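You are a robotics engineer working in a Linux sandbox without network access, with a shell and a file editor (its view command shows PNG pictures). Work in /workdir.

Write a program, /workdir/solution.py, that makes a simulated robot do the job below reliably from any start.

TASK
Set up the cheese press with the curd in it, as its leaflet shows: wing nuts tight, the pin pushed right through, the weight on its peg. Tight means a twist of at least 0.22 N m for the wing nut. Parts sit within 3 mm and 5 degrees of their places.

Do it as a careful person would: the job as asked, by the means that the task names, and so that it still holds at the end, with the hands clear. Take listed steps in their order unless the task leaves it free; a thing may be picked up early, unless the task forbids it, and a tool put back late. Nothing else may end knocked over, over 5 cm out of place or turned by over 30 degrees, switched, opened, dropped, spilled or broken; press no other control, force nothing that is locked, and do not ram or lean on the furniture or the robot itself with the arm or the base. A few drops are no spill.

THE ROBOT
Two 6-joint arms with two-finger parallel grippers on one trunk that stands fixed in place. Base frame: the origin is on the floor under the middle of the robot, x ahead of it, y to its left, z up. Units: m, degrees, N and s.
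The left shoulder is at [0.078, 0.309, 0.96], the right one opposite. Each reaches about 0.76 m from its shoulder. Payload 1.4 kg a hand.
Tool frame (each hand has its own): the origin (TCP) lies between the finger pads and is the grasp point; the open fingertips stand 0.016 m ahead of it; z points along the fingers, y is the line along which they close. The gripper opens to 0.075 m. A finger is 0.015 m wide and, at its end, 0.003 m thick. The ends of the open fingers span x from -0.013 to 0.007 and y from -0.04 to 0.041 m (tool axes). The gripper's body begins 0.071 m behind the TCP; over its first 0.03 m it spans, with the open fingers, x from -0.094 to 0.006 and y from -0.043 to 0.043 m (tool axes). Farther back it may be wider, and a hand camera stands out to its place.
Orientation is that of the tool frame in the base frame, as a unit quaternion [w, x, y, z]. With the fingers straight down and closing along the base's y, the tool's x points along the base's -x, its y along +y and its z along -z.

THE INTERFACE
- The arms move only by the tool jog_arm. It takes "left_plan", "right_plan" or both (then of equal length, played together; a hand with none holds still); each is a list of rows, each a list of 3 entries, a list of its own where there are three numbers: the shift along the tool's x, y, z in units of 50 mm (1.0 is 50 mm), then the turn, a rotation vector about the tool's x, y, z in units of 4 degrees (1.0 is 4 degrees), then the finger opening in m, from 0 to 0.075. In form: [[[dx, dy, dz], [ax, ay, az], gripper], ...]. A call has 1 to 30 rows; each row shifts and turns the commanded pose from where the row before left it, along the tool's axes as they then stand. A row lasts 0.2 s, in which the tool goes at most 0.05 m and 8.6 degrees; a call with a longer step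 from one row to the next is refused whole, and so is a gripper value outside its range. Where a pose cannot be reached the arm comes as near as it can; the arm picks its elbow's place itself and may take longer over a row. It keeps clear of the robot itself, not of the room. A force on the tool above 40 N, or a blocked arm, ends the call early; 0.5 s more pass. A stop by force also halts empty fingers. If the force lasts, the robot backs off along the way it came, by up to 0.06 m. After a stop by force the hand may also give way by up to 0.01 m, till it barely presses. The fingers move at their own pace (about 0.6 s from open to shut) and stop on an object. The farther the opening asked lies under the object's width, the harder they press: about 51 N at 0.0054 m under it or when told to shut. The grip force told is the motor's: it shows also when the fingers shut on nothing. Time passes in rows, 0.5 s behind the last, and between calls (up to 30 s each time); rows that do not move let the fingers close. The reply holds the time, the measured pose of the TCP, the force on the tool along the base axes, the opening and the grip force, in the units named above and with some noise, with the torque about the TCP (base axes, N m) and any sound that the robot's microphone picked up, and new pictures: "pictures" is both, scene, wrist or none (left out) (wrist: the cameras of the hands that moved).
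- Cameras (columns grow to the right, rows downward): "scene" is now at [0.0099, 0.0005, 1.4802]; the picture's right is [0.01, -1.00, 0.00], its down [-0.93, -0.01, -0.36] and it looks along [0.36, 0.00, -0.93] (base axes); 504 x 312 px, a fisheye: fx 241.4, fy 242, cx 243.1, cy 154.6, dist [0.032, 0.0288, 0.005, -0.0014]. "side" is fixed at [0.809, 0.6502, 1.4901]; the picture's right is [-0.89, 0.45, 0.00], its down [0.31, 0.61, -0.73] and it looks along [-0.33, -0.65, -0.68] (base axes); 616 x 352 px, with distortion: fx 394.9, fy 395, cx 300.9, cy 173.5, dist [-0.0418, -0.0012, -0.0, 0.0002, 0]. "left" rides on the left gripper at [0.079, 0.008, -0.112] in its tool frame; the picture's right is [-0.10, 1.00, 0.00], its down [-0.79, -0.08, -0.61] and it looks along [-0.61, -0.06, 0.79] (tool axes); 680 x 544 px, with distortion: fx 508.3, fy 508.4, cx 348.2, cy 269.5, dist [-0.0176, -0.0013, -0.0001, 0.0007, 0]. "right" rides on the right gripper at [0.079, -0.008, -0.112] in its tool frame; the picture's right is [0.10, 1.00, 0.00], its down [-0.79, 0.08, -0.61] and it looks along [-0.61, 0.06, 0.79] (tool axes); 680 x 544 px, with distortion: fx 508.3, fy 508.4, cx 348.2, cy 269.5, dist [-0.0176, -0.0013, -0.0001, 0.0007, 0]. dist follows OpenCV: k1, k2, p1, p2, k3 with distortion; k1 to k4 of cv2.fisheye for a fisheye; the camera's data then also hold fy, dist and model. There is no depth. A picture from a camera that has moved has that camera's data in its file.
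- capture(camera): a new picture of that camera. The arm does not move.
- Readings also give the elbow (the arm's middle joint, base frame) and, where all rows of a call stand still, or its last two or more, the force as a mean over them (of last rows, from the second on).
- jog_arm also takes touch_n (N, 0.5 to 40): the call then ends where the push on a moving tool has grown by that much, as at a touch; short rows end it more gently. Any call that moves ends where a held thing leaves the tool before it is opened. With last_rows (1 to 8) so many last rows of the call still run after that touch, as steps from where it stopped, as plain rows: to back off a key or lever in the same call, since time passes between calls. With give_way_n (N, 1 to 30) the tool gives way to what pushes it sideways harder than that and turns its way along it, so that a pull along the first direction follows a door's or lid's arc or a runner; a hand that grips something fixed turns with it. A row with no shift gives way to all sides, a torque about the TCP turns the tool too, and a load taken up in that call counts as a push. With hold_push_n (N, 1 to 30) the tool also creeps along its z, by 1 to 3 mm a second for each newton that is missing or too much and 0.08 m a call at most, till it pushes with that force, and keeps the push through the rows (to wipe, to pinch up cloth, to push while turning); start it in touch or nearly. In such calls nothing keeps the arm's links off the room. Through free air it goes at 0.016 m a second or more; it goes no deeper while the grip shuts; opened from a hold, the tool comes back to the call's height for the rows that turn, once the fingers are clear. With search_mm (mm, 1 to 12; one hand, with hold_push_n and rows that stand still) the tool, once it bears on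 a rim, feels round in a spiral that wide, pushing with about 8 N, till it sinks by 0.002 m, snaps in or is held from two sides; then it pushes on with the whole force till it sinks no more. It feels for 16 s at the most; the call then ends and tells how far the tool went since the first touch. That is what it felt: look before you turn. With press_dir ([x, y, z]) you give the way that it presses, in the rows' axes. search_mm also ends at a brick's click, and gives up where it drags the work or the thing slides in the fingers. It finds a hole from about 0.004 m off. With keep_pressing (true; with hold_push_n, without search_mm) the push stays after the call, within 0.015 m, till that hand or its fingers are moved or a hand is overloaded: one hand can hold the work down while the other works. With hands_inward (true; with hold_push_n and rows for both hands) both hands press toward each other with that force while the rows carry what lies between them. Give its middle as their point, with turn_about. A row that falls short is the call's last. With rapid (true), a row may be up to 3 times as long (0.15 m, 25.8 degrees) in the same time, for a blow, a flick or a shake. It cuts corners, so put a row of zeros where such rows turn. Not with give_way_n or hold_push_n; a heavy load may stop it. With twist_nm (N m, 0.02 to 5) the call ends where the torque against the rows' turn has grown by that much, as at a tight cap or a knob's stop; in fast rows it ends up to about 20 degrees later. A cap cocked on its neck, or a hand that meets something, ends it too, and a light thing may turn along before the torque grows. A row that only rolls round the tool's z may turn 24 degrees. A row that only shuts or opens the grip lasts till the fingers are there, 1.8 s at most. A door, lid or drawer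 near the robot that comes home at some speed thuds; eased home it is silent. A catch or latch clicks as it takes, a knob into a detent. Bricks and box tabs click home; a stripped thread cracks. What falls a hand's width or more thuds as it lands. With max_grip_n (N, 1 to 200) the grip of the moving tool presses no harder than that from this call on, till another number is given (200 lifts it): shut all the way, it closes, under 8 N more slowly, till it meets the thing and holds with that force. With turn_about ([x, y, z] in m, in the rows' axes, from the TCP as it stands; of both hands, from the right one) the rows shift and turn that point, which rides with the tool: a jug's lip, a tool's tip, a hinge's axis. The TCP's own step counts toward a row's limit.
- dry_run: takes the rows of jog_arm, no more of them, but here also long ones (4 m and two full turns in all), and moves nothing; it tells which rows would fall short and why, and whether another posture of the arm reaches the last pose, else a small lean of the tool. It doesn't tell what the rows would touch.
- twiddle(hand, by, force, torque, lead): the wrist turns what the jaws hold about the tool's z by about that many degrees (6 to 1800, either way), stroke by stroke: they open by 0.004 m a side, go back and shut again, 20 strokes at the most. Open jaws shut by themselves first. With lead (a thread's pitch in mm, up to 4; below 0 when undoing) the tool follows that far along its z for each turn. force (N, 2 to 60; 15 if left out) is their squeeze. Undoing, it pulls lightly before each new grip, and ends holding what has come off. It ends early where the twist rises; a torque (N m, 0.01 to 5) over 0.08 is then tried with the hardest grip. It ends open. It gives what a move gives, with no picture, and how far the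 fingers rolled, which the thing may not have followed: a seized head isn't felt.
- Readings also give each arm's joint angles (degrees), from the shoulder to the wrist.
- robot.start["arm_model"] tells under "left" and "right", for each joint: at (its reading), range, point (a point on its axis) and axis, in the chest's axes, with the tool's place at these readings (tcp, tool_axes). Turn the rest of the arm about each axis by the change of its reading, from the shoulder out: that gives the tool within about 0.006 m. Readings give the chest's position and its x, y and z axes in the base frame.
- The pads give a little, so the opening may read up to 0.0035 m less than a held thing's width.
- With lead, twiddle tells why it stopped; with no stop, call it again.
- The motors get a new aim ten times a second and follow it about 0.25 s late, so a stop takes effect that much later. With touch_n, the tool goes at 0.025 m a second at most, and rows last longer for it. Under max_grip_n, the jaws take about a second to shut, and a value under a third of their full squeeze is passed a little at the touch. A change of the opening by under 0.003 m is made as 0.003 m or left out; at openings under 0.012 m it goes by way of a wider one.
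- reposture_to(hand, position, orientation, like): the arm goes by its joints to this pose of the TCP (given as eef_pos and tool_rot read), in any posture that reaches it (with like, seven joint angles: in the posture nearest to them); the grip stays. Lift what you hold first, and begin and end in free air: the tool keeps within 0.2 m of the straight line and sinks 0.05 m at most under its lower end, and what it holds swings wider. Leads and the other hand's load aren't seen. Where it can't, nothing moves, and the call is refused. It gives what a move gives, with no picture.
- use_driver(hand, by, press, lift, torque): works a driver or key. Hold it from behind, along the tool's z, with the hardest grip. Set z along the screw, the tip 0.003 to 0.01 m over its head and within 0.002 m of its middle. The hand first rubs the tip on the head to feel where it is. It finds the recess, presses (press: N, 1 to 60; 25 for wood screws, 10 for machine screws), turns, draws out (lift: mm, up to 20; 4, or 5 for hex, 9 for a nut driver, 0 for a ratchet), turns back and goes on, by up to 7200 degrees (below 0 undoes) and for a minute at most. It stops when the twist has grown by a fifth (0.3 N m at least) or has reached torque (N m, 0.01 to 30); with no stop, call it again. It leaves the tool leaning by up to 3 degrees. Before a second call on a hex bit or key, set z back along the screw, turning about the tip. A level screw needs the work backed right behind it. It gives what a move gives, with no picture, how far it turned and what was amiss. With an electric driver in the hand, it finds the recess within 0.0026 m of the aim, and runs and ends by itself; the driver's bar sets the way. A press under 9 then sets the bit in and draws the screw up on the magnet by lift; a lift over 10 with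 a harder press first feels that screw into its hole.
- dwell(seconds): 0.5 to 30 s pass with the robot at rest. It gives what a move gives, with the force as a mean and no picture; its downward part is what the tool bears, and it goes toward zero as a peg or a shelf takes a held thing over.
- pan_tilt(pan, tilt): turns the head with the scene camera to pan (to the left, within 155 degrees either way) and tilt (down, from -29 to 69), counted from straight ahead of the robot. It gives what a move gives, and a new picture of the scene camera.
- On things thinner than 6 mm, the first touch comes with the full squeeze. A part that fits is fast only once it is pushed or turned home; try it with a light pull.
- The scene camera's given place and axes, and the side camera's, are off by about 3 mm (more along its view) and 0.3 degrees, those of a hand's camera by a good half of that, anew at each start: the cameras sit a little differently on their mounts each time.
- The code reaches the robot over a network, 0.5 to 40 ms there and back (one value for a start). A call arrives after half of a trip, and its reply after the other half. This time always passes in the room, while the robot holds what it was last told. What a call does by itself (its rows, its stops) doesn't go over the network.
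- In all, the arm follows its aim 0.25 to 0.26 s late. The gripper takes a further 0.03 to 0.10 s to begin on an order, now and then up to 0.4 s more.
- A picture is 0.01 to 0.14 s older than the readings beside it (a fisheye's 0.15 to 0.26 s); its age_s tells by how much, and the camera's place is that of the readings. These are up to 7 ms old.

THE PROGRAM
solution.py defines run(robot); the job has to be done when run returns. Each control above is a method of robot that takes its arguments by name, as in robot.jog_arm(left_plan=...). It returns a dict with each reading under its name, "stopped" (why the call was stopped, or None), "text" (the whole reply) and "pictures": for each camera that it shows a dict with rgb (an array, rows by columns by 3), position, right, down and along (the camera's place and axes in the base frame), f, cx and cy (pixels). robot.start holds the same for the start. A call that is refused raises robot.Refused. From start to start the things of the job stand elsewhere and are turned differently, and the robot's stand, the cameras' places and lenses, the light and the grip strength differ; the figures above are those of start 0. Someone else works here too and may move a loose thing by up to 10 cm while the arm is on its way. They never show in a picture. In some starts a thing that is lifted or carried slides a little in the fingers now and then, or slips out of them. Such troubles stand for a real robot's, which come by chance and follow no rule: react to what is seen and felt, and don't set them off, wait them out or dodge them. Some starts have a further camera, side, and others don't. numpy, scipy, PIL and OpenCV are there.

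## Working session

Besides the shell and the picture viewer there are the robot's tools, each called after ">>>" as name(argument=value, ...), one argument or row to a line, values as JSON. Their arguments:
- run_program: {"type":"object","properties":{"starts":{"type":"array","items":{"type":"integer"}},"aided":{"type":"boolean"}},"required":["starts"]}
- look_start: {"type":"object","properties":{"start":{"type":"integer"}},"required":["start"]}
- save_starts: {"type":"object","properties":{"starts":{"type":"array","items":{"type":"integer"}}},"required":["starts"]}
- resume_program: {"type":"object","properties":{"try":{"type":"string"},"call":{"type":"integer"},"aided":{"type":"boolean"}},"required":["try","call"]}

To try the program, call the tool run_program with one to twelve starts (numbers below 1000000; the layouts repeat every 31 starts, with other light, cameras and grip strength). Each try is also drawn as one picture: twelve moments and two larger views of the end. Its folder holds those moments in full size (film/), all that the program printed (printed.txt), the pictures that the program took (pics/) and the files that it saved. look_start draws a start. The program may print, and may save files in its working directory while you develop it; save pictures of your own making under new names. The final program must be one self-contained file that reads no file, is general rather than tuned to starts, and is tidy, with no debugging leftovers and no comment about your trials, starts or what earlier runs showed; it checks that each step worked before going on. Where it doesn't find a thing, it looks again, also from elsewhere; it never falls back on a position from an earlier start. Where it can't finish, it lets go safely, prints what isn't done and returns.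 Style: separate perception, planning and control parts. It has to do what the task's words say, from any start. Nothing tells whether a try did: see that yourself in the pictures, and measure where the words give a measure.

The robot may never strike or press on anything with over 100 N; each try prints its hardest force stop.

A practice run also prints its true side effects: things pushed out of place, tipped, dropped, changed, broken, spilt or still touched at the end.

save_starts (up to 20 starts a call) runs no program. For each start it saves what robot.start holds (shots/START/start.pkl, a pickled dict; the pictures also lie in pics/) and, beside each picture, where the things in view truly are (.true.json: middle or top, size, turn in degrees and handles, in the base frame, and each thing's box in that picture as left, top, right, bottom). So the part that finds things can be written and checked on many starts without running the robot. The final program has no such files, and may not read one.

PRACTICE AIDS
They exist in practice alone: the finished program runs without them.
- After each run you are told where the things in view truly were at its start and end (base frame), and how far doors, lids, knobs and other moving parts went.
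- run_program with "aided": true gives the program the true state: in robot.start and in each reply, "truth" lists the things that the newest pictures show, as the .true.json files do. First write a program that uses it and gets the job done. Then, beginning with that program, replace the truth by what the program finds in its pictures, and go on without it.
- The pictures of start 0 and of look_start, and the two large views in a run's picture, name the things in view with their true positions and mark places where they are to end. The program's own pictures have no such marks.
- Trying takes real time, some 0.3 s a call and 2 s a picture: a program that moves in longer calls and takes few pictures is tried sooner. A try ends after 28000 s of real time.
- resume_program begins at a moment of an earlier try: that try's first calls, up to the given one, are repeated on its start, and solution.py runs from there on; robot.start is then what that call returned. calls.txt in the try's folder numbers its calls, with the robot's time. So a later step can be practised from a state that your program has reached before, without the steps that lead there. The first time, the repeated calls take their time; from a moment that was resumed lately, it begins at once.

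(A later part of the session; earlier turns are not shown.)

View /workdir/tmp/a.png

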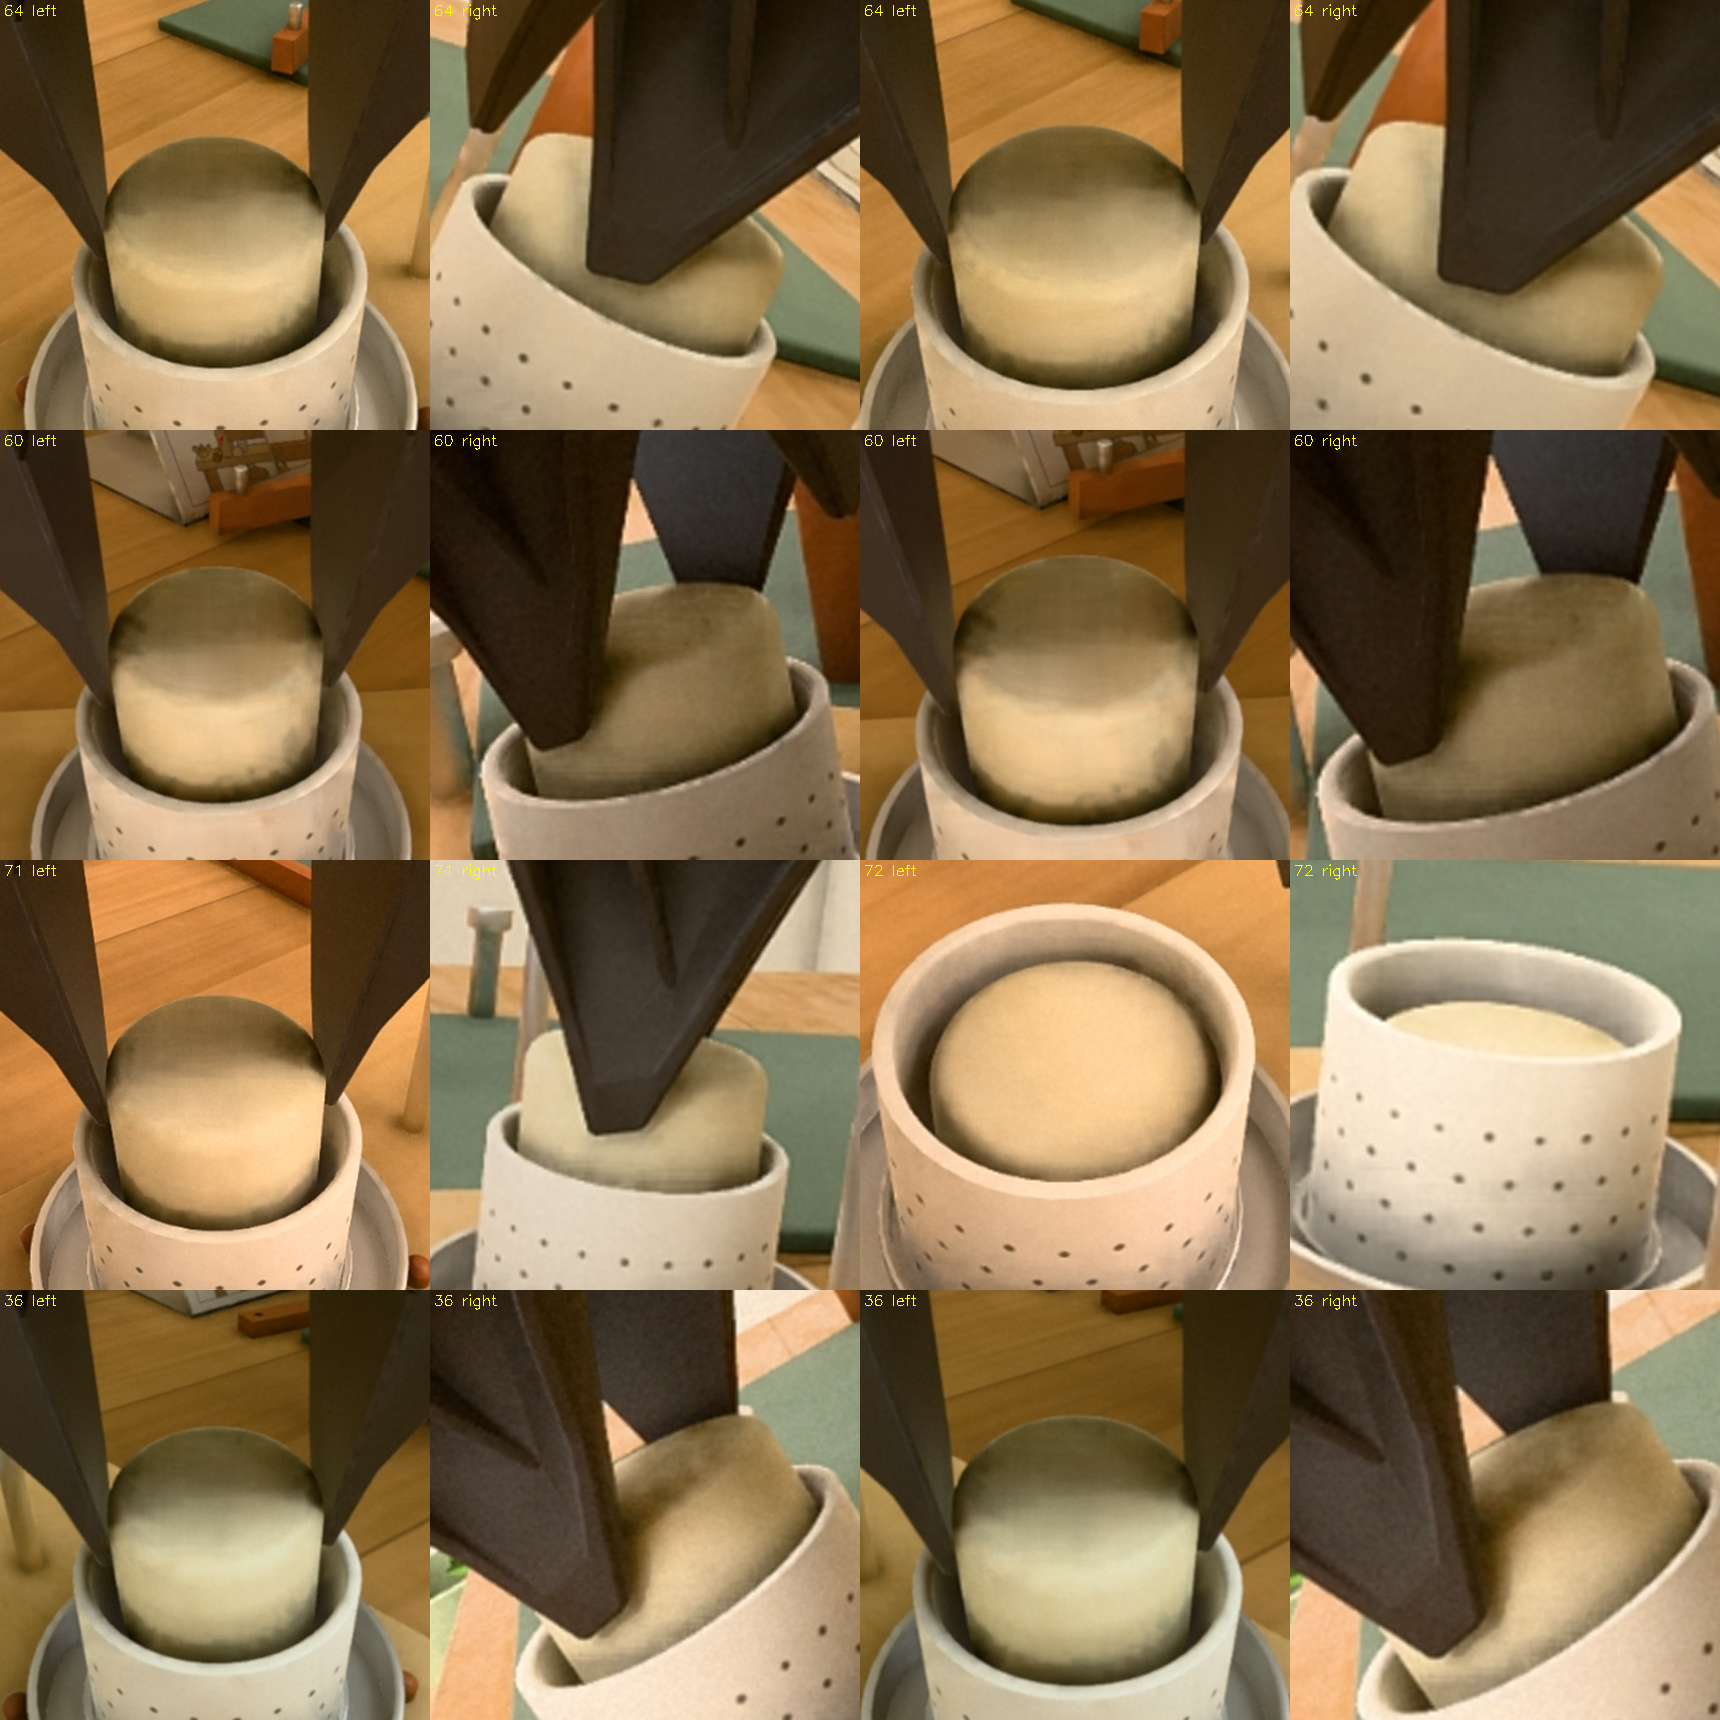

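```bash
cd /workdir && wc -l src/* && cat src/80_hands.py
```

```text
   287 src/00_head.py
   116 src/10_parts.py
    98 src/15_chain.py
   163 src/20_frames.py
   274 src/22_view.py
   304 src/24_search.py
   237 src/26_scene.py
   180 src/50_space.py
   532 src/52_moves.py
   298 src/70_rig.py
   487 src/80_hands.py
   200 src/90_job.py
  3176 total


class Hands:
    """What the two hands can do with the things of a scene."""

    PARK = np.array([-22, 4, 98, 75, 90, 0]) * DEG

    def __init__(self, robot):
        self.rig, self.docking = Rig(robot), None
        self.arms = self.rig.arms
        self.scene = Scene({hand: arm.limb for hand, arm in self.arms.items()})

    def space(self, arm, **options):
        return Space(self.scene, arm.hand, self.rig.postures(), **options)

    def partner(self, arm):
        return self.arms[other_than(arm.hand)]

    def move(self, arm, joints, close=()):
        """Goes round what is in the way."""
        probes, ends, detours = hand_probes(arm.opening or arm.gap, self.scene.held(arm.hand)), (arm.joints(), joints), []
        space = self.space(arm, close=[*close, *self.nearby(arm, probes)])
        for _ in range(3):
            if stops := space.route(*ends, probes, detours=detours):
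                return self.rig.travel(arm, stops)
            detours = [stop for end in ends for stop in space.detours(end, probes)]
        raise Trouble(f"the {arm.hand} arm finds no free way")

    def nearby(self, arm, probes):
        points = carry(arm.tool(), probes)
        return [thing for thing in self.scene.things if thing.parent not in HANDS
                and thing.shape.distance(carry(inverse(thing.pose()), points)).min() < 0.01]

    def park(self, *arms):
        for arm in arms or self.arms.values():
            if effort(arm.joints(), self.PARK) > 0.15:
                self.move(arm, self.PARK)

    def parked(self):
        """The postures of the arms when they are out of each other's way."""
        return {hand: Posture(arm.limb, self.PARK, 0, WIDE_OPEN) for hand, arm in self.arms.items()}

    # ---- Looking ----

    def look_round(self, count):
        """Pictures of the whole table from both hands, taken from above whatever may stand on it."""
        scene, views = self.scene, []
        cells = np.pad(scene.cells(0.03), ((0, 0), (0, 1)), constant_values=TABLE_TOP + 0.02)
        middle = np.mean([board.middle()[1] for board in scene.all("board")])
        for hand, arm in self.arms.items():
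            arm.opening = WIDE_OPEN
            own = cells[((cells[:, 1] - middle) * arm.limb.side > -0.12) & (cells[:, 0] < 0.77)]
            for joints in survey_postures(self.space(arm), self.rig.lenses[hand], own, arm.joints(), count, scene.rng):
                with contextlib.suppress(Trouble):
                    self.move(arm, joints)
                    views.append(self.rig.look(hand))
            self.park(arm)
        return views

    def watch(self, arm, points, eyes, distances, later=(), screens=()):
        """Takes the hand's camera to where it shows the points, across the way in which the eyes look."""
        probes = hand_probes(WIDE_OPEN)
        if self.space(arm).room(arm.joints()[None], probes)[0] < 0.02:
            self.park(arm)
        arm.opening, screens = WIDE_OPEN, [*screens, *self.partner(arm).posture.bodies()]
        for joints in viewpoints(self.space(arm, later=later), self.rig.lenses[arm.hand], points, screens, eyes,
                                 self.scene.rng, distances)[:10]:
            if self.space(arm).route(arm.joints(), joints, probes, [0.018]):
                try:
                    self.move(arm, joints)
                    return True
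                except Trouble:
                    self.park(arm)
        return False

    def looks(self, thing, radius):
        """Yields views of a thing and of this much room round it: from two sides, and then from three."""
        middle, views = thing.middle(), []
        arm = min(self.arms.values(), key=lambda arm: (bool(self.scene.held(arm.hand)), norm(arm.chain.foot - middle)))
        self.park(self.partner(arm))
        points = np.vstack([carry(thing.pose(), at_most(thing.shape.sparse, 24)[0]),
                            middle + grid(*[both(radius / 2)] * 2, [0])])
        screens = [(t.shape, t.pose(self.rig.postures())) for t in self.scene.besides(thing) if t.kind != "board"]
        far = 0.2 + 0.6 * (radius + thing.shape.reach)
        for count in range(3):
            if self.watch(arm, points, [view.pose()[:3, 3] for view in views], (far, far + 0.1), screens=screens):
                views.append(self.rig.look(arm.hand))
            if count and views:
                yield views

    def inspect(self, thing, radius):
        """Looks for a thing within a radius of where it was."""
        return any(self.scene.locate(thing, views, radius) for views in self.looks(thing, radius))

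    def examine(self, seat):
        """Looks whether a part that is not known to be elsewhere is in its seat.

        If it does not show, one that might be fast there is forgotten rather than pulled at.
        """
        scene = self.scene
        seat.thing = thing = Thing(seat.kind, seat.guesses[0], seat.spread)
        thing.assume(thing.guess, seat.spread, scene.all(seat.host)[0], seat.foci.mean(axis=0))
        if sum(other.kind == seat.kind for other in scene.besides(thing)) == COUNTS[seat.kind]:
            return False
        found = any(scene.discover(thing, seat.guesses, views)
                    for views in self.looks(thing.parent if seat.host == "lever" else thing, 0.04))
        if not found and seat.kind in ("nut", "pin"):
            scene.things = scene.besides(thing)
        return found

    # ---- Taking and letting go ----

    def track(self, arm, thing):
        """Looks at a thing in front of the hand; False if it is no longer there."""
        views = [self.rig.look(arm.hand)]
        if thing.parent:
            self.scene.catch(*self.scene.all("base"), views, self.scene.press())
        return self.scene.catch(thing, views) > 0.33

    def reach_for(self, arm, thing, take):
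        """Brings the open fingers round a thing; False if it is no longer where it was."""
        def tool():
            return thing.pose() @ take.take

        def miss(short):
            return norm(carry(arm.tool(), stroke.focus) - carry(stroke.before(tool(), short), stroke.focus))

        if not self.scene.held(other_than(arm.hand)):
            self.park(self.partner(arm))
        arm.opening = take.pinch.opening
        self.move(arm, arm.reaching(tool() @ shift(-Z * BACK)), [thing])
        if not self.track(arm, thing):
            return False
        thing.recentre()
        stroke = Stroke(arm.chain, tool(), tool()[:3, 2], grid([0], both(arm.opening / 2), [FINGERTIP]), 0.028)
        for allowed in np.linspace(2, 4, 8) * MM:
            self.rig.stroke(arm, stroke, tool(), stroke.length)
            if not self.track(arm, thing):
                return False
            if miss(stroke.length) < allowed + MM:
                self.rig.stroke(arm, stroke, tool())
                arrived = miss(0) < allowed
                if not self.track(arm, thing) or miss(0) < allowed + arrived * take.pinch.width / 15:
                    return True
                self.rig.glide(arm, stroke.before(tool(), BACK))
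        raise Trouble(f"the fingers do not get round the {thing.kind}")

    def holds(self, arm):
        """Whether the hand's camera shows its part between the fingers."""
        thing = self.scene.held(arm.hand)
        return self.scene.catch(thing, [self.rig.look(arm.hand)], [thing]) > 0.25

    def seize(self, arm, thing, take):
        tool = arm.tool()
        self.rig.grip(arm, 0, SQUEEZE.get(thing.kind, 25))
        take.attach(thing, tool, arm.gap)

    def pick(self, thing, take):
        """Takes a thing and lifts it; False if it is no longer where it was."""
        arm = self.arms[take.hand]
        self.scene.failed_takes.append(thing.pose() @ take.take)
        there = self.reach_for(arm, thing, take)
        if there:
            tool, lying = arm.tool(), thing.pose()
            self.seize(arm, thing, take)
            arm.burden = BURDEN.get(thing.kind, 0)
            self.rig.advance(arm, Z * BACK, 0.008)
            if not self.holds(arm) or carry(thing.local(), thing.pivot)[2] > 0.006:
                self.rig.glide(arm, shift(Z * 0.003) @ tool)
                thing.assume(lying, FREE)
                self.let_go(arm)
                raise Trouble(f"the {thing.kind} is not in the hand as it should be")
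        self.scene.failed_takes.pop()
        return there

    def let_go(self, arm):
        """Eases the grip, opens the fingers a little and draws them back."""
        width, arm.burden = arm.gap, 0
        self.rig.relax(arm)
        for spare in (0.003, 0.006, 0.009, 0.016) if width > 0.04 else (0.016,):
            self.rig.grip(arm, min(WIDE_OPEN, width + spare))
        self.rig.advance(arm, -0.035 * arm.tool()[:3, 2], 0.007)

    def put_down(self, arm, stage):
        thing = self.scene.held(arm.hand)
        costs = stage.table(self.space(arm, close=self.scene.press()), inverse(thing.local())[None], arm.gap)[0]
        if costs.min() == np.inf:
            raise Trouble(f"the {thing.kind} cannot be put down as it is held")
        pose = stage.poses[np.argmin(costs)]
        tool = shift(-Z * 0.002) @ pose @ inverse(thing.local())
        self.move(arm, arm.reaching(shift(Z * 0.032) @ tool), [thing])
        stroke = Stroke(arm.chain, tool, -Z, carry(thing.local(), thing.shape.middle)[None], 0.016)
        self.rig.stroke(arm, stroke, tool, stroke.length)
        self.scene.follow([self.rig.look(arm.hand)], [thing])
        self.rig.stroke(arm, stroke, shift(-Z * 0.002) @ pose @ inverse(thing.local()))
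        thing.assume(pose, FREE)
        self.let_go(arm)

    def drag(self, base, take, way, after):
        """Pulls the base by a rod, unless it is no longer where it was."""
        arm = self.arms[take.hand]
        if not self.reach_for(arm, base, take):
            return
        self.rig.grip(arm, 0, SQUEEZE["base"])
        last = shift(way) @ arm.tool()
        path = arm.line(arm.tool(), last, 0.008)
        extras = [arm.exerting(joints, 5 * unit(way), arm.chain.tool(joints)[:3, 3]) for joints in path]
        self.rig.send({arm: arm.glide_rows(path, extras) + arm.still(1)}, may_stop=True)
        base.assume(levelled(shift((arm.tool() - last)[:3, 3]) @ after), LEVEL)
        self.let_go(arm)

    # ---- Fitting parts ----

    def dock(self, arm, seat):
        scene, seat.tried = self.scene, True
        self.docking = Docking(self.space(arm, close=scene.press()), scene.held(arm.hand), scene.all(seat.host)[0],
                               seat, arm.gap)
        return self.docking

    def present(self, arm, seat):
        """Brings the held part in front of its seat."""
        docking = self.dock(arm, seat)
        self.move(arm, arm.reaching(docking.tool(seat.depth + 0.02)), self.scene.press())
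        if not self.holds(arm):
            raise Trouble(f"the {docking.thing.kind} has slipped")
        self.rig.glide(arm, docking.tool(seat.depth + 0.015))
        self.attend(arm)

    def attend(self, arm):
        """Brings the other hand's camera to where it sees the part meet its fit."""
        scene, docking, postures, watcher = self.scene, self.docking, self.rig.postures(), self.partner(arm)
        last = docking.tool(docking.drop)
        later = np.nan_to_num(arm.chain.solve(np.array([last, last @ shift(-Z * 0.035)])))
        screens = [(t.shape, t.pose(postures)) for t in scene.press() + [docking.thing]]
        eyes = [arm.limb.camera.pose(postures)[:3, 3]]
        for last_try in (False, False, True):
            watching = self.watch(watcher, docking.sights(scene.press()), eyes, (0.22, 0.48), later, screens)
            docking.eyes = HANDS if watching else [arm.hand]
            with contextlib.suppress(() if last_try else Trouble):
                return self.measure(14)
            eyes.append(watcher.limb.camera.pose(self.rig.postures())[:3, 3])

    def measure(self, reach=8):
        """Looks how the held part stands to its seat."""
        scene, thing = self.scene, self.docking.thing
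        views = [self.rig.look(hand) for hand in self.docking.eyes]
        things, doubts = scene.press() + [thing], scene.shifting(self.docking.host) + [thing]
        scene.follow(views, doubts, things, (reach, reach // 2))
        for doubted in doubts:
            if scene.catch(doubted, views, things) < (0.45 if doubted.kind == "base" else 0.22):
                raise Trouble(f"the {doubted.kind} is not where it should be")
        scene.follow(views, things, things, (3, 3))
        return self.docking.errors(self.rig.postures())

    def enter(self, arm):
        """Lines the part up in front of its fit and makes the stroke that brings it in."""
        def tool():
            return shift(docking.trim) @ docking.tool(max(seat.depth - seat.entry, docking.drop - 0.5 * MM))

        docking, seat = self.docking, self.docking.seat
        stroke = Stroke(arm.chain, tool(), -docking.way(), carry(docking.thing.local(), seat.foci), seat.entry + 0.011)
        self.rig.stroke(arm, stroke, tool(), seat.entry + 0.011)
        self.measure()
        for allowed in np.linspace(1, 1.8, 4) * MM + norm(docking.trim):
            self.rig.stroke(arm, stroke, tool(), seat.entry + 0.007)
            if self.measure()[1] < allowed:
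                break
        self.rig.stroke(arm, stroke, tool())
        if seat.push:
            self.rig.scrub(arm, tool(), stroke.focus, stroke.way, seat.push)

    def sink(self, arm):
        """Works the part along its fit for as long as it goes, only a little at a time till it is surely in."""
        docking, depth = self.docking, self.docking.seat.depth
        last, (lift, aside, _) = depth + 0.5 * MM, self.measure()
        while docking.drop + 0.0015 < lift < last - MM and aside < 0.003:
            bite, size = (0.06, 1) if lift < depth - 0.004 else (0.007, 0.8)
            self.rig.ease(arm, docking.tool(lift), docking.tool(max(docking.drop - 0.003, lift - bite)), 0.003, size)
            last, (lift, aside, _) = lift, self.measure()
        return lift, aside

    def insert(self, arm):
        """Brings the part in, as far as it is to go before it is let go."""
        depth, end = self.docking.seat.depth, self.docking.drop
        for allowed in np.linspace(1.8, 3, 8) * MM:
            self.enter(arm)
            lift, aside = self.sink(arm)
            if lift < end + np.clip((depth - end) / 5, 0.002, 0.006) and aside < allowed:
                return
            self.docking.missed(self.rig.postures(), self.scene.rng)
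            self.back_out(arm)
        raise Trouble(f"the {self.docking.thing.kind} does not go into its place")

    def back_out(self, arm):
        docking, depth = self.docking, self.docking.seat.depth
        if docking.thing.kind == "pin" and docking.errors(self.rig.postures())[0] < depth - 0.003:
            self.wriggle(arm, depth)
        lift, aside, _ = docking.errors(self.rig.postures())
        if lift < depth + 0.01 and aside < 0.02:
            self.rig.advance(arm, docking.way() * (depth + 0.012 - lift))

    def leave(self, arm):
        """Lets go of a part in its seat, and looks whether it stays there."""
        docking, self.docking = self.docking, None
        docking.settle(self.rig.postures())
        try:
            self.let_go(arm)
        except Trouble:
            self.park(self.partner(arm), arm)
        if not self.scene.confirm(docking.thing, [self.rig.look(hand) for hand in docking.eyes]):
            raise Trouble(f"the {docking.thing.kind} does not sit well")
        docking.seat.thing = docking.thing

    # ---- The pin ----

    def wriggle_rows(self, arm, push):
        lift = self.docking.errors(self.rig.postures())[0]
        return arm.wriggle_rows(self.docking.tool(lift), self.docking.pose(lift)[:3, 3], -push * self.docking.way())

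    def wriggle(self, arm, end):
        """Twists the pin along its tight fit to a lift, or as far as it goes; a plain push would shove the press.

        Tells the last lift at which the pin has been seen in line with its hole.
        """
        lift, aside, _ = self.measure()
        sense, lifts = 1 if end < self.docking.seat.depth else -1, [np.inf]
        while aside < np.interp(self.docking.seat.depth - lift, [0.001, 0.004], [0.002, 0.004]):
            lifts.append(lift)
            if sense * (lift - end) < 0 or len(lifts) > 4 and sense * (lifts[-4] - lift) < MM:
                break
            self.rig.send({arm: self.wriggle_rows(arm, sense * PIN_PUSH)})
            lift, aside, _ = self.measure()
        self.rig.relax(arm)
        return lifts[-1]

    def start_pin(self, arm):
        """Brings the pin through the first cheek of the fork, up to the lever."""
        for _ in range(8):
            self.enter(arm)
            if self.wriggle(arm, AT_LEVER) < self.docking.seat.depth - 0.004:
                return
            self.docking.missed(self.rig.postures(), self.scene.rng)
            self.back_out(arm)
        raise Trouble("the pin does not find the hole in the fork")

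    def thread_lever(self, arm):
        """The other hand holds the lever level, and shifts it to and fro till the pin finds its hole."""
        def level(shifts):
            lowered = shift(np.outer(shifts, X) - Z * MM) @ turn(-Y * 1.2 * DEG, seat.foci[0])
            return bridge.pose() @ seat.pose @ lowered @ inverse(lever.local())

        helper, (lever,), bridge = self.partner(arm), self.scene.all("lever"), self.docking.host
        seat = seat_of("lever")
        take = Levelling(self.scene, self.rig.postures(), helper.hand).best(arm.joints())
        if not self.reach_for(helper, lever, take):
            raise Trouble("the lever is not in its fork")
        try:
            self.rig.grip(helper, 0, 10)
            lever.assume(inverse(helper.tool()) @ lever.pose(), spread_of(0.6, 0.3), helper.hand, seat.foci[0])
            self.scene.follow([self.rig.look(helper.hand)], [lever])
            for sweep in np.minimum(np.arange(7) * 0.75, 3) * MM:
                self.rig.settle(helper, level([0])[0])
                centres = helper.centres(level(sweep * np.sin(np.linspace(0, 2 * np.pi, 24))))
                self.rig.send({arm: self.wriggle_rows(arm, PIN_PUSH), helper: helper.hum_rows(centres, 0.9)})
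                if self.measure()[0] < IN_LEVER:
                    break
        finally:
            threaded = self.docking.errors(self.rig.postures())[0] < IN_LEVER
            lever.assume(seat.pose if threaded else seat.tipping @ seat.pose, PINNED if threaded else seat.spread,
                         bridge, seat.foci[0])
            self.let_go(helper)

    def work_pin(self, arm):
        """Works the pin on through the lever and into the second cheek, as far as that goes well."""
        with contextlib.suppress(Trouble):
            for _ in range(3):
                if self.docking.errors(self.rig.postures())[0] > IN_LEVER:
                    with contextlib.suppress(Trouble):
                        self.thread_lever(arm)
                    self.attend(arm)
                if self.wriggle(arm, IN_CHEEK) < IN_SPAN:
                    break

    def insert_pin(self, arm):
        pin = self.docking.thing
        pin.assume(pin.local(), spread_of(0.7, 0.6), arm.hand, pin.pivot)
        self.start_pin(arm)
        self.work_pin(arm)

    def resume_pin(self, seat, take):
        """Takes a pin that still stands far out of the fork by its head again, and works it on."""
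        arm, pin = self.arms[take.hand], seat.thing
        if self.reach_for(arm, pin, take):
            self.seize(arm, pin, take)
            pin.assume(pin.local(), spread_of(0.7, 0.6), arm.hand, pin.pivot)
            try:
                self.dock(arm, seat)
                self.attend(arm)
                self.work_pin(arm)
            finally:
                self.docking = None
                pin.assume(pin.pose(self.rig.postures()), LOCATED)
                self.let_go(arm)

    def squeeze_pin(self, seat, take):
        """Presses the pin home between the fingers, which puts no load on the press."""
        arm, bridge, lift = self.arms[take.hand], seat.thing.parent, seat.lift()
        if self.reach_for(arm, bridge, take):
            tool = arm.tool()
            try:
                self.rig.grip(arm, take.pinch.width + 0.002, 200)
                for closed in np.arange(0.002, lift + 0.011, 0.004):
                    arm.opening = take.pinch.width - closed
                    self.rig.glide(arm, shift(bridge.pose()[:3, 1] * min(closed - 0.002, lift) / 2) @ tool)
            finally:
                self.let_go(arm)

    # ---- The wing nuts ----

    def screw(self, nut, take, angle):
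        """One stroke on a nut; True once it is down on the bridge and tight."""
        arm, rig = self.arms[take.hand], self.rig
        if not self.reach_for(arm, nut, take):
            raise Trouble("the nut is not on its rod")
        rig.grip(arm, 0, 20)
        if arm.gap < take.pinch.width - 0.006:
            self.let_go(arm)
            return False
        start, gap, axis = arm.tool(), thread_left(nut), pose_of(nut.parent.pose()[:3, :3], nut.pose()[:3, 3])
        tight = rig.wind(arm, axis, angle, (7.4 if gap > LAST_TURN else 3.5) * DEG, 0.2) and gap < 2 * LAST_TURN
        if tight:
            rig.grip(arm, 0, 200)
            rig.relax(arm)
            tight = rig.wind(arm, axis, 18 * DEG, 0.8 * DEG, FIRM_TWIST)
        turned = -rotation_vector(arm.tool() @ inverse(start))[2]
        turned = (turned + np.pi / 2) % (2 * np.pi) - np.pi / 2
        nut.assume(nut.local() @ shift(-Z * turned * PITCH * MM / (2 * np.pi)) @ turn(-Z * turned), ON_THREAD, nut.parent)
        self.scene.follow([rig.look(arm.hand)], [nut.parent, nut])
        self.let_go(arm)
        return tight

    # ---- The weight ----

    def swing_lever(self, weight, take, vector):
        """Takes the weight's load off the lever, and shifts both sideways."""
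        arm, lever = self.arms[take.hand], weight.parent
        if self.reach_for(arm, weight, take):
            tool = shift(vector + Z * MM) @ arm.tool() @ shift(Y * carry(inverse(arm.tool()), weight.middle()))
            try:
                self.rig.grip(arm, 0, SQUEEZE["weight"])
                arm.burden = BURDEN["weight"]
                self.rig.ease(arm, arm.tool(), tool, MM, 1.2)
                self.rig.ease(arm, tool, shift((tool - arm.tool())[:3, 3] * [0.8, 0.8, 0]) @ tool, MM, 1.2)
            finally:
                lever.assume(seat_of("lever").pose, PINNED, lever.parent, lever.pivot)
                self.let_go(arm)

    # ---- After a mishap ----

    def disengage(self):
        """Takes the hands away from whatever they touch; a part that is still held stays in its hand."""
        for arm in sorted(self.arms.values(), key=lambda arm: bool(self.scene.held(arm.hand))):
            thing = self.scene.held(arm.hand)
            with contextlib.suppress(Trouble):
                if thing and not self.holds(arm) and arm.gap < 0.003:
                    self.scene.things.remove(thing)
                    self.let_go(arm)
                elif thing and self.docking:
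                    self.docking.eyes = [arm.hand]
                    self.back_out(arm)
                elif not thing and not arm.opening:
                    self.let_go(arm)
            with contextlib.suppress(Trouble):
                self.park(arm)
        self.docking = None
        self.park()

    def unload(self, arm):
        """Puts the held part on a free place: as it should stand if that can be done, else as it is held."""
        thing = self.scene.held(arm.hand)
        mover = Mover(self.scene, self.rig.postures(), thing)
        try:
            self.put_down(arm, mover.staging())
        except Trouble:
            if not thing.parent:
                raise
            self.put_down(arm, mover.as_held())
```

```bash
cd /workdir && cat src/20_frames.py src/26_scene.py
```

```text
# ======================================================================================
# Perception
# ======================================================================================

def spread_of(shift_mm, turn_deg):
    return np.r_[np.broadcast_to(shift_mm, 3) * MM, np.broadcast_to(turn_deg, 3) * DEG]


class Error:
    """Small unknown corrections, and how large they are expected to be."""

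    def __init__(self, spread):
        self.spread, self.value = np.array(spread, float), np.zeros(len(spread))


class Errors:
    """Several errors as one vector."""

    def __init__(self, errors):
        self.slots = {error: slice(6 * count, 6 * count + 6) for count, error in enumerate(dict.fromkeys(errors))}

    def values(self):
        return np.concatenate([error.value for error in self.slots])

    def spreads(self):
        return np.concatenate([error.spread for error in self.slots])

    def set(self, values):
        for error, slot in self.slots.items():
            error.value = values[slot]


class Frame:
    """A pose in a parent's axes, known up to an error about a pivot.

    The parent is None (the room), another Frame, a Posture, or the name of the hand that holds it.
    """

    def __init__(self, guess, spread, parent=None, pivot=(0, 0, 0)):
        self.assume(guess, spread, parent, pivot)

    def assume(self, guess, spread, parent=None, pivot=(0, 0, 0)):
        self.guess, self.error, self.parent, self.pivot = guess, Error(spread), parent, np.array(pivot, float)

    def recentre(self):
        """Takes the present pose as the guess for further fits."""
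        self.assume(self.local(), self.error.spread, self.parent, self.pivot)

    def local(self):
        return self.stepped(self.error.value)

    def stepped(self, steps):
        return shift(steps[..., :3]) @ turn(steps[..., 3:], carry(self.guess, self.pivot)) @ self.guess

    def carrier(self, postures):
        return postures[self.parent] if self.parent in HANDS else self.parent

    def pose(self, postures=None):
        parent = self.carrier(postures)
        return parent.pose(postures) @ self.local() if parent else self.local()

    def levers(self, postures):
        """For each error on the way to the room, the twist that it gives this frame."""
        parent = self.carrier(postures)
        axes = parent.pose(postures)[:3, :3] if parent else np.eye(3)
        pivot = carry(self.pose(postures), self.pivot)
        own = np.block([[axes, np.cross(pivot, axes.T).T], [np.zeros((3, 3)), axes]])
        return [(self.error, own)] + (parent.levers(postures) if parent else [])


class Thing(Frame):
    def __init__(self, kind, guess, spread, parent=None):
        self.kind, self.shape = kind, SHAPES[kind]
        super().__init__(guess, spread, parent, self.shape.middle)

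    def assume(self, guess, spread, parent=None, pivot=None):
        self.shape = self.shape if parent in HANDS else SHAPES[self.kind]
        super().assume(guess, spread, parent, self.shape.middle if pivot is None else pivot)

    def middle(self, postures=None):
        return carry(self.pose(postures), self.shape.middle)

    def topples(self):
        return self.kind == "pillar" and not self.parent and abs(self.guess[2, 2]) > 0.9

    def play(self):
        """How far from its place a seated part may be seen."""
        return 0.0025 + 1.5 * self.error.spread[:3].max()


class Limb:
    """How an arm's true joint angles, its stand and its camera's mount differ from what is read.

    The readings are about right for the fingertips at a usual working place, so a joint's offset
    turns the hand there without shifting it.
    """

    PLAY = np.array([0.15, 0.05, 0, 0.03, 0.1, 0.1]) * DEG
    SAG = np.array([0, 0.13, 0, 0.16, 0.16, 0]) * DEG
    SLACK = np.array([0, 0, 0, 0.12, 0.2, 0]) * DEG

    def __init__(self, start, hand):
        self.hand, self.side = hand, 1 if hand == "left" else -1
        self.reckoned, self.chain = Chain(start, hand), Chain(start, hand, self.stand)
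        usual = np.array([0.4, 0.3 * self.side, 0.9])
        screws = self.reckoned.screws(self.reckoned.solve(pose_of(tool_axes(0, 0), usual)))
        self.drift = screws[:3] + np.cross(screws[3:].T, usual).T
        self.offsets = Error(np.array([0.6, 0.8, 1.5, 3, 2, 2]) * DEG)
        lean = turn(np.array([0.16 * self.side, -0.63, 0]) * DEG, self.reckoned.foot)
        self.footing = Frame(lean, spread_of(3, [0.4, 0.4, 0.01]), pivot=usual)
        mount = inverse(read_tool(start, hand)) @ read_camera(start["pictures"][hand])
        self.camera = Frame(mount, spread_of(1.7, 0.17), hand)

    def errors(self):
        return [self.offsets, self.footing.error, self.camera.error]

    def stand(self):
        return shift(-self.drift @ self.offsets.value) @ self.footing.local()

    def bend(self, joints, heading):
        """True minus read angles: fixed offsets, gear play behind the last motion, and sag."""
        centre = carry(self.chain.tool(joints), [-0.04, 0, -0.14])
        load = self.chain.screws(joints).T @ np.r_[-12 * Z, np.cross(centre, -12 * Z)]
        return self.offsets.value - self.PLAY * heading + self.SAG * load + self.SLACK * np.tanh(load / 0.08)


class Posture:
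    """An arm as it stood at one reading."""

    def __init__(self, limb, joints, heading, gap):
        self.limb, self.read, self.gap = limb, joints, gap
        self.strain = limb.bend(joints, heading) - limb.offsets.value
        self.error = Error(np.array([0.1, 0.06, 0.06, 0.17, 0.17, 0.17]) * DEG)
        self.known = None, None

    def joints(self):
        return self.read + self.strain + self.limb.offsets.value + self.error.value

    def pose(self, postures=None):
        state = np.r_[self.joints(), self.limb.footing.error.value]
        if not np.array_equal(state, self.known[0]):
            self.known = state, self.limb.chain.tool(self.joints())
        return self.known[1]

    def levers(self, postures):
        screws = self.limb.chain.screws(self.joints())
        unshifted = screws - np.vstack([self.limb.drift, np.zeros((3, 6))])
        return [(self.error, screws), (self.limb.offsets, unshifted)] + self.limb.footing.levers(postures)

    def bodies(self):
        return hand_bodies(self.pose(), self.gap)


def read_tool(reading, hand):
    w, x, y, z = reading[hand + "_tool_rot"]
    return pose_of(Rotation.from_quat([x, y, z, w]).as_matrix(), reading[hand + "_eef_pos"])


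def read_camera(picture):
    axes = np.array([picture["right"], picture["down"], picture["along"]]).T
    return pose_of(Rotation.from_matrix(axes).as_matrix(), picture["position"])



class Scene:
    """What is known of the table and of the things on it."""

    def __init__(self, limbs):
        self.limbs, self.things, self.wood, self.failed_takes = limbs, [], {}, []
        self.rng, self.table = np.random.default_rng(0), Table()
        self.unseen_height = 0

    def all(self, kind):
        return [thing for thing in self.things if thing.kind == kind]

    def held(self, hand):
        return next((thing for thing in self.things if thing.parent == hand), None)

    def loose(self):
        """The things that lie about: not in a hand and not in the press."""
        return [thing for thing in self.things if thing.parent is None and thing.kind != "base"]

    def press(self):
        return [part for base in self.all("base") for part in self.group(base)]

    def group(self, thing):
        """A thing and all that it bears."""
        return [thing] + [part for borne in self.things if borne.parent is thing for part in self.group(borne)]

    def besides(self, thing):
        """All things but this one, and but what is taken to be one of its kind in its place."""
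        return [other for other in self.things
                if other.kind != thing.kind or other.parent in HANDS or norm(other.middle() - thing.middle()) > 0.045]

    def shifting(self, host):
        """What a touch on a host may shift: the base, and the lever within its play."""
        return self.all("base") + [host] * (host.kind == "lever")

    def on_base(self):
        """The loose parts that lie on the base or lean on it."""
        base, = self.all("base")
        deck = box(both(148), both(63), (DECK - 2, ROD_TOP))
        return [thing for thing in self.loose() if thing.kind not in FLAT
                and deck.distance(carry(inverse(base.pose()) @ thing.pose(), thing.shape.points)).min() < 0]

    def ground(self, places):
        """The height of the table, or of the board or the base on it."""
        heights = np.full(len(places), TABLE_TOP)
        for thing in self.all("board") + self.all("base"):
            slab = thing.shape.solids[0]
            under = slab.distance(carry(inverse(thing.pose()), np.c_[places, heights * 0 + TABLE_TOP + 0.007])) < 0
            heights[under] = TABLE_TOP + slab.corners[:, 2].max()
        return heights

    def room_distance(self, points, nearer=1):
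        """How far the points are from the wall, the trunk, the leaflets and, so many times over, the table."""
        top = nearer * (points[..., 2] - TABLE_TOP - self.unseen_height)
        top = np.maximum(top, self.table.near - 0.01 - points[..., 0])
        gaps = np.minimum(top, points[..., 1] - self.table.right)
        near = points[..., 0] < 0.28
        for solid in TRUNK if near.any() else ():
            gaps[near] = np.minimum(gaps[near], solid.distance(points[near]))
        for pose in self.table.leaflets:
            gaps = np.minimum(gaps, LEAFLET.distance(carry(inverse(pose), points)))
        return gaps

    def cells(self, step):
        """Places on the table in front of the leaflets."""
        table = self.table
        places = grid(np.arange(table.near - 0.01, 0.82, step), np.arange(table.right + 0.005, table.left, step))
        behind = [carry(inverse(pose), np.c_[places, np.zeros(len(places))]) for pose in table.leaflets]
        return places[np.all([(p[:, 0] < -0.005) | (np.abs(p[:, 1]) > 0.23) for p in behind], axis=0)]

    def sheets(self, views, whole=False):
        """What the views show of the table top, or all that they show."""
        for camera in {view.camera.parent for view in views} - set(self.wood):
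            self.wood[camera] = wood_tint([view for view in views if view.camera.parent == camera])
        floor = None if whole else np.pad(self.cells(0.005), ((0, 0), (0, 1)), constant_values=TABLE_TOP)
        sheets = [Sheet(view, self.wood[view.camera.parent], floor) for view in views]
        for sheet, thing in itertools.product(sheets, self.things):
            if thing.kind != "board":
                sheet.explain(thing)
        return sheets

    def learn_table(self, view):
        """From the head's picture: the table and its two boards."""
        sheet, = self.sheets([view], whole=True)
        self.table.learn(sheet, self.rng)
        self.things = []
        search = Search(self, [sheet], self.cells(Search.CELL))
        for _ in range(2):
            board, fit = search.find("board")
            if fit < 0.3:
                raise Trouble("the boards are not to be seen")
            self.things.append(board)
            sheet.explain(board)

    def learn_things(self, head_view, views):
        """From the hands' pictures: how the arms truly stand, and where the parts are."""
        for limb in self.limbs.values():
            own = self.sheets([view for view in views if view.camera is limb.camera], whole=True)
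            calibrate(limb, own, self.things, self.rng)
            self.tie([sheet.view for sheet in own], [], (12, 8))
        self.tie(views + [head_view], self.things, (6, 4))
        for kinds, shown, least in ((["base"], views + [head_view], 0.3), (COUNTS, views, 0.5), (COUNTS, views, 0.3)):
            self.search(shown, kinds, least)
            self.tie(views + [head_view], self.things, (5, 3))

    def review(self, views):
        """Forgets the loose parts that the views do not bear out, and looks for all that is missing."""
        self.follow(views, [], reaches=(8, 5))
        self.tie(views, self.loose() + self.all("base"), (6, 4, 3))
        self.things = [thing for thing in self.things
                       if thing not in self.loose() or thing.kind == "board" or self.fit(thing, views) > 0.3]
        self.search(views, COUNTS, 0.3)
        for thing in self.loose():
            thing.recentre()

    def search(self, views, kinds, poorest):
        """Adds what is still missing of these kinds, as far as it shows; the clear finds come first."""
        sheets = self.sheets(views)
        search = Search(self, sheets, self.cells(Search.CELL))
        for least in (0.5, poorest):
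            for kind in kinds:
                while len(self.all(kind)) < COUNTS[kind]:
                    thing, fit = search.find(kind)
                    if fit < least:
                        break
                    self.things.append(thing)
                    for sheet in sheets:
                        sheet.explain(thing)

    def tie(self, views, free, reaches):
        """Fits the arms' errors, and the places of the free things, to many views at once."""
        hands = {view.camera.parent for view in views} & set(HANDS)
        errors = [error for hand in sorted(hands) for error in self.limbs[hand].errors()]
        errors += [view.postures[view.camera.parent].error if view.camera.parent else view.camera.error
                   for view in views]
        adjust(views, self.things, errors + [thing.error for thing in free], self.things, reaches)

    def follow(self, views, free, seen=None, reaches=(8, 4, 3)):
        """Fits the free things, and the arms as they stood, to pictures from close by."""
        postures = [view.postures[frame.parent] for view in views for frame in (view.camera, *free)
                    if frame.parent in HANDS]
        adjust(views, seen or self.things, [frame.error for frame in dict.fromkeys(postures + free)], self.things,
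               reaches)

    def catch(self, thing, views, seen=None):
        """Fits a thing that may be well off its guess, and tells its fit; a far leap has to fit clearly better."""
        def fit_from(start, reaches):
            errors.set(start)
            self.follow(views, [thing], seen, reaches)
            tried.extend([start, errors.values()])
            matches, leap = matches_of(views, group, self.things, 3), norm(off_by(errors.values(), tried[0]))
            return support(matches) - leap * (0.008 + 0.5 / (extent(matches) + 1)), support(matches), leap, tried[-1]

        def off_by(values, others):
            return (values - others)[..., :6] / spread

        hands = {frame.parent for frame in (thing, *(view.camera for view in views))}
        errors = Errors([thing.error] + [views[-1].postures[hand].error for hand in HANDS if hand in hands])
        group, spread, tried = self.group(thing), thing.error.spread, []
        score, fit, leap, best = fit_from(errors.values(), (8, 4, 3))
        thing.error.spread = 4 * spread
        for count, enough in enumerate(np.linspace(0.68 if thing.kind == "base" else 0.76, 0.52, 14)):
            if fit < enough:
                errors.set(best)
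                thing.error.value = thing.error.value + 2 * spread * self.rng.normal(size=6) * (count % 3 > 0)
                for start in leaps(matches_of(views, group, self.things, 50), errors, self.rng, score - 0.08):
                    if norm(off_by(np.array(tried), start)).min() > 0.7 and (found := fit_from(start, (6, 3)))[0] > score + 0.03:
                        score, fit, leap, best = found
        errors.set(best)
        thing.error.spread = spread
        if leap > 2:
            thing.recentre()
        self.follow(views, [thing], seen, [3])
        return self.fit(thing, views)

    def fit(self, thing, views):
        """The share of the thing's edges that the views bear out."""
        return support(matches_of(views, self.group(thing), self.things, 3))

    def tint(self, thing, views):
        """How well the colours in the views speak for the thing."""
        points, votes = carry(thing.pose(), thing.shape.tinted[:, 0] + MM * thing.shape.tinted[:, 1]), [0]
        for view in views:
            pixels = view.lens.index(carry(inverse(view.pose()), points[view.unhidden(points, self.things)]))
            votes.extend(likeness(thing.shape.stuff)[view.labels(self.wood[view.camera.parent]).ravel()[pixels]])
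        return np.mean(votes)

    def confirm(self, thing, views):
        """False if the views show that a part does not sit in the press as is assumed; it then counts as loose."""
        self.follow(views, self.shifting(thing.parent) + [thing], self.press())
        for shifted in self.shifting(thing.parent):
            self.catch(shifted, views, self.press())
        seated, fit = (thing.local(), thing.error.spread, thing.parent, thing.pivot), self.fit(thing, views)
        shown, play = extent(matches_of(views, [thing], self.things, 3)), thing.play()
        middle, axis = thing.middle(), thing.pose()[:3, 2]
        thing.assume(thing.local(), spread_of([2, 2, 4], 3), thing.parent)
        best = self.catch(thing, views, self.press())
        elsewhere = norm(thing.middle() - middle) > play or angle_between(thing.pose()[:3, 2], axis) > 5 * DEG
        if elsewhere and best > max(fit + 0.2, 0.5) or shown > 40 and (fit if elsewhere else best) < 0.22:
            thing.assume(thing.pose(), LOCATED)
            return False
        thing.assume(*seated)
        return True

    def discover(self, thing, guesses, views):
        """Adds a part to the press if the views clearly show it near one of these poses on its host."""
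        def fit_at(guess):
            thing.assume(guess, *seated)
            return self.fit(thing, views)

        before, seated = self.things, (thing.error.spread, thing.parent, thing.pivot)
        self.things = self.besides(thing) + [thing]
        for shifted in self.shifting(thing.parent):
            self.catch(shifted, views, self.press())
        fit_at(max(guesses, key=fit_at))
        middle, least_tint = thing.middle(), -1 if thing.shape.shiny else 0 if thing.shape.stuff == "red" else -0.3
        if (self.catch(thing, views, self.press()) > 0.4 and norm(thing.middle() - middle) < thing.play()
                and self.tint(thing, views) > least_tint and self.confirm(thing, views)):
            return True
        self.things = before
        thing.assume(guesses[0], *seated)
        return False

    def locate(self, thing, views, radius):
        """Looks for a thing within a radius of where it was; False if it is not there."""
        self.things.remove(thing)
        self.follow(views, [])
        cells = self.cells(Search.CELL)
        search = Search(self, self.sheets(views), cells[norm(cells - thing.middle()[:2]) < radius])
        found, fit = max(search.best_of(thing.kind, [thing.pose()]), search.find(thing.kind), key=lambda f: f[1])
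        self.things.append(thing)
        if fit > 0.4:
            thing.assume(found.pose(), found.error.spread / 2)
            self.catch(thing, views)
            thing.assume(thing.pose(), LEVEL if thing.kind in FLAT else LOCATED)
        return fit > 0.4
```

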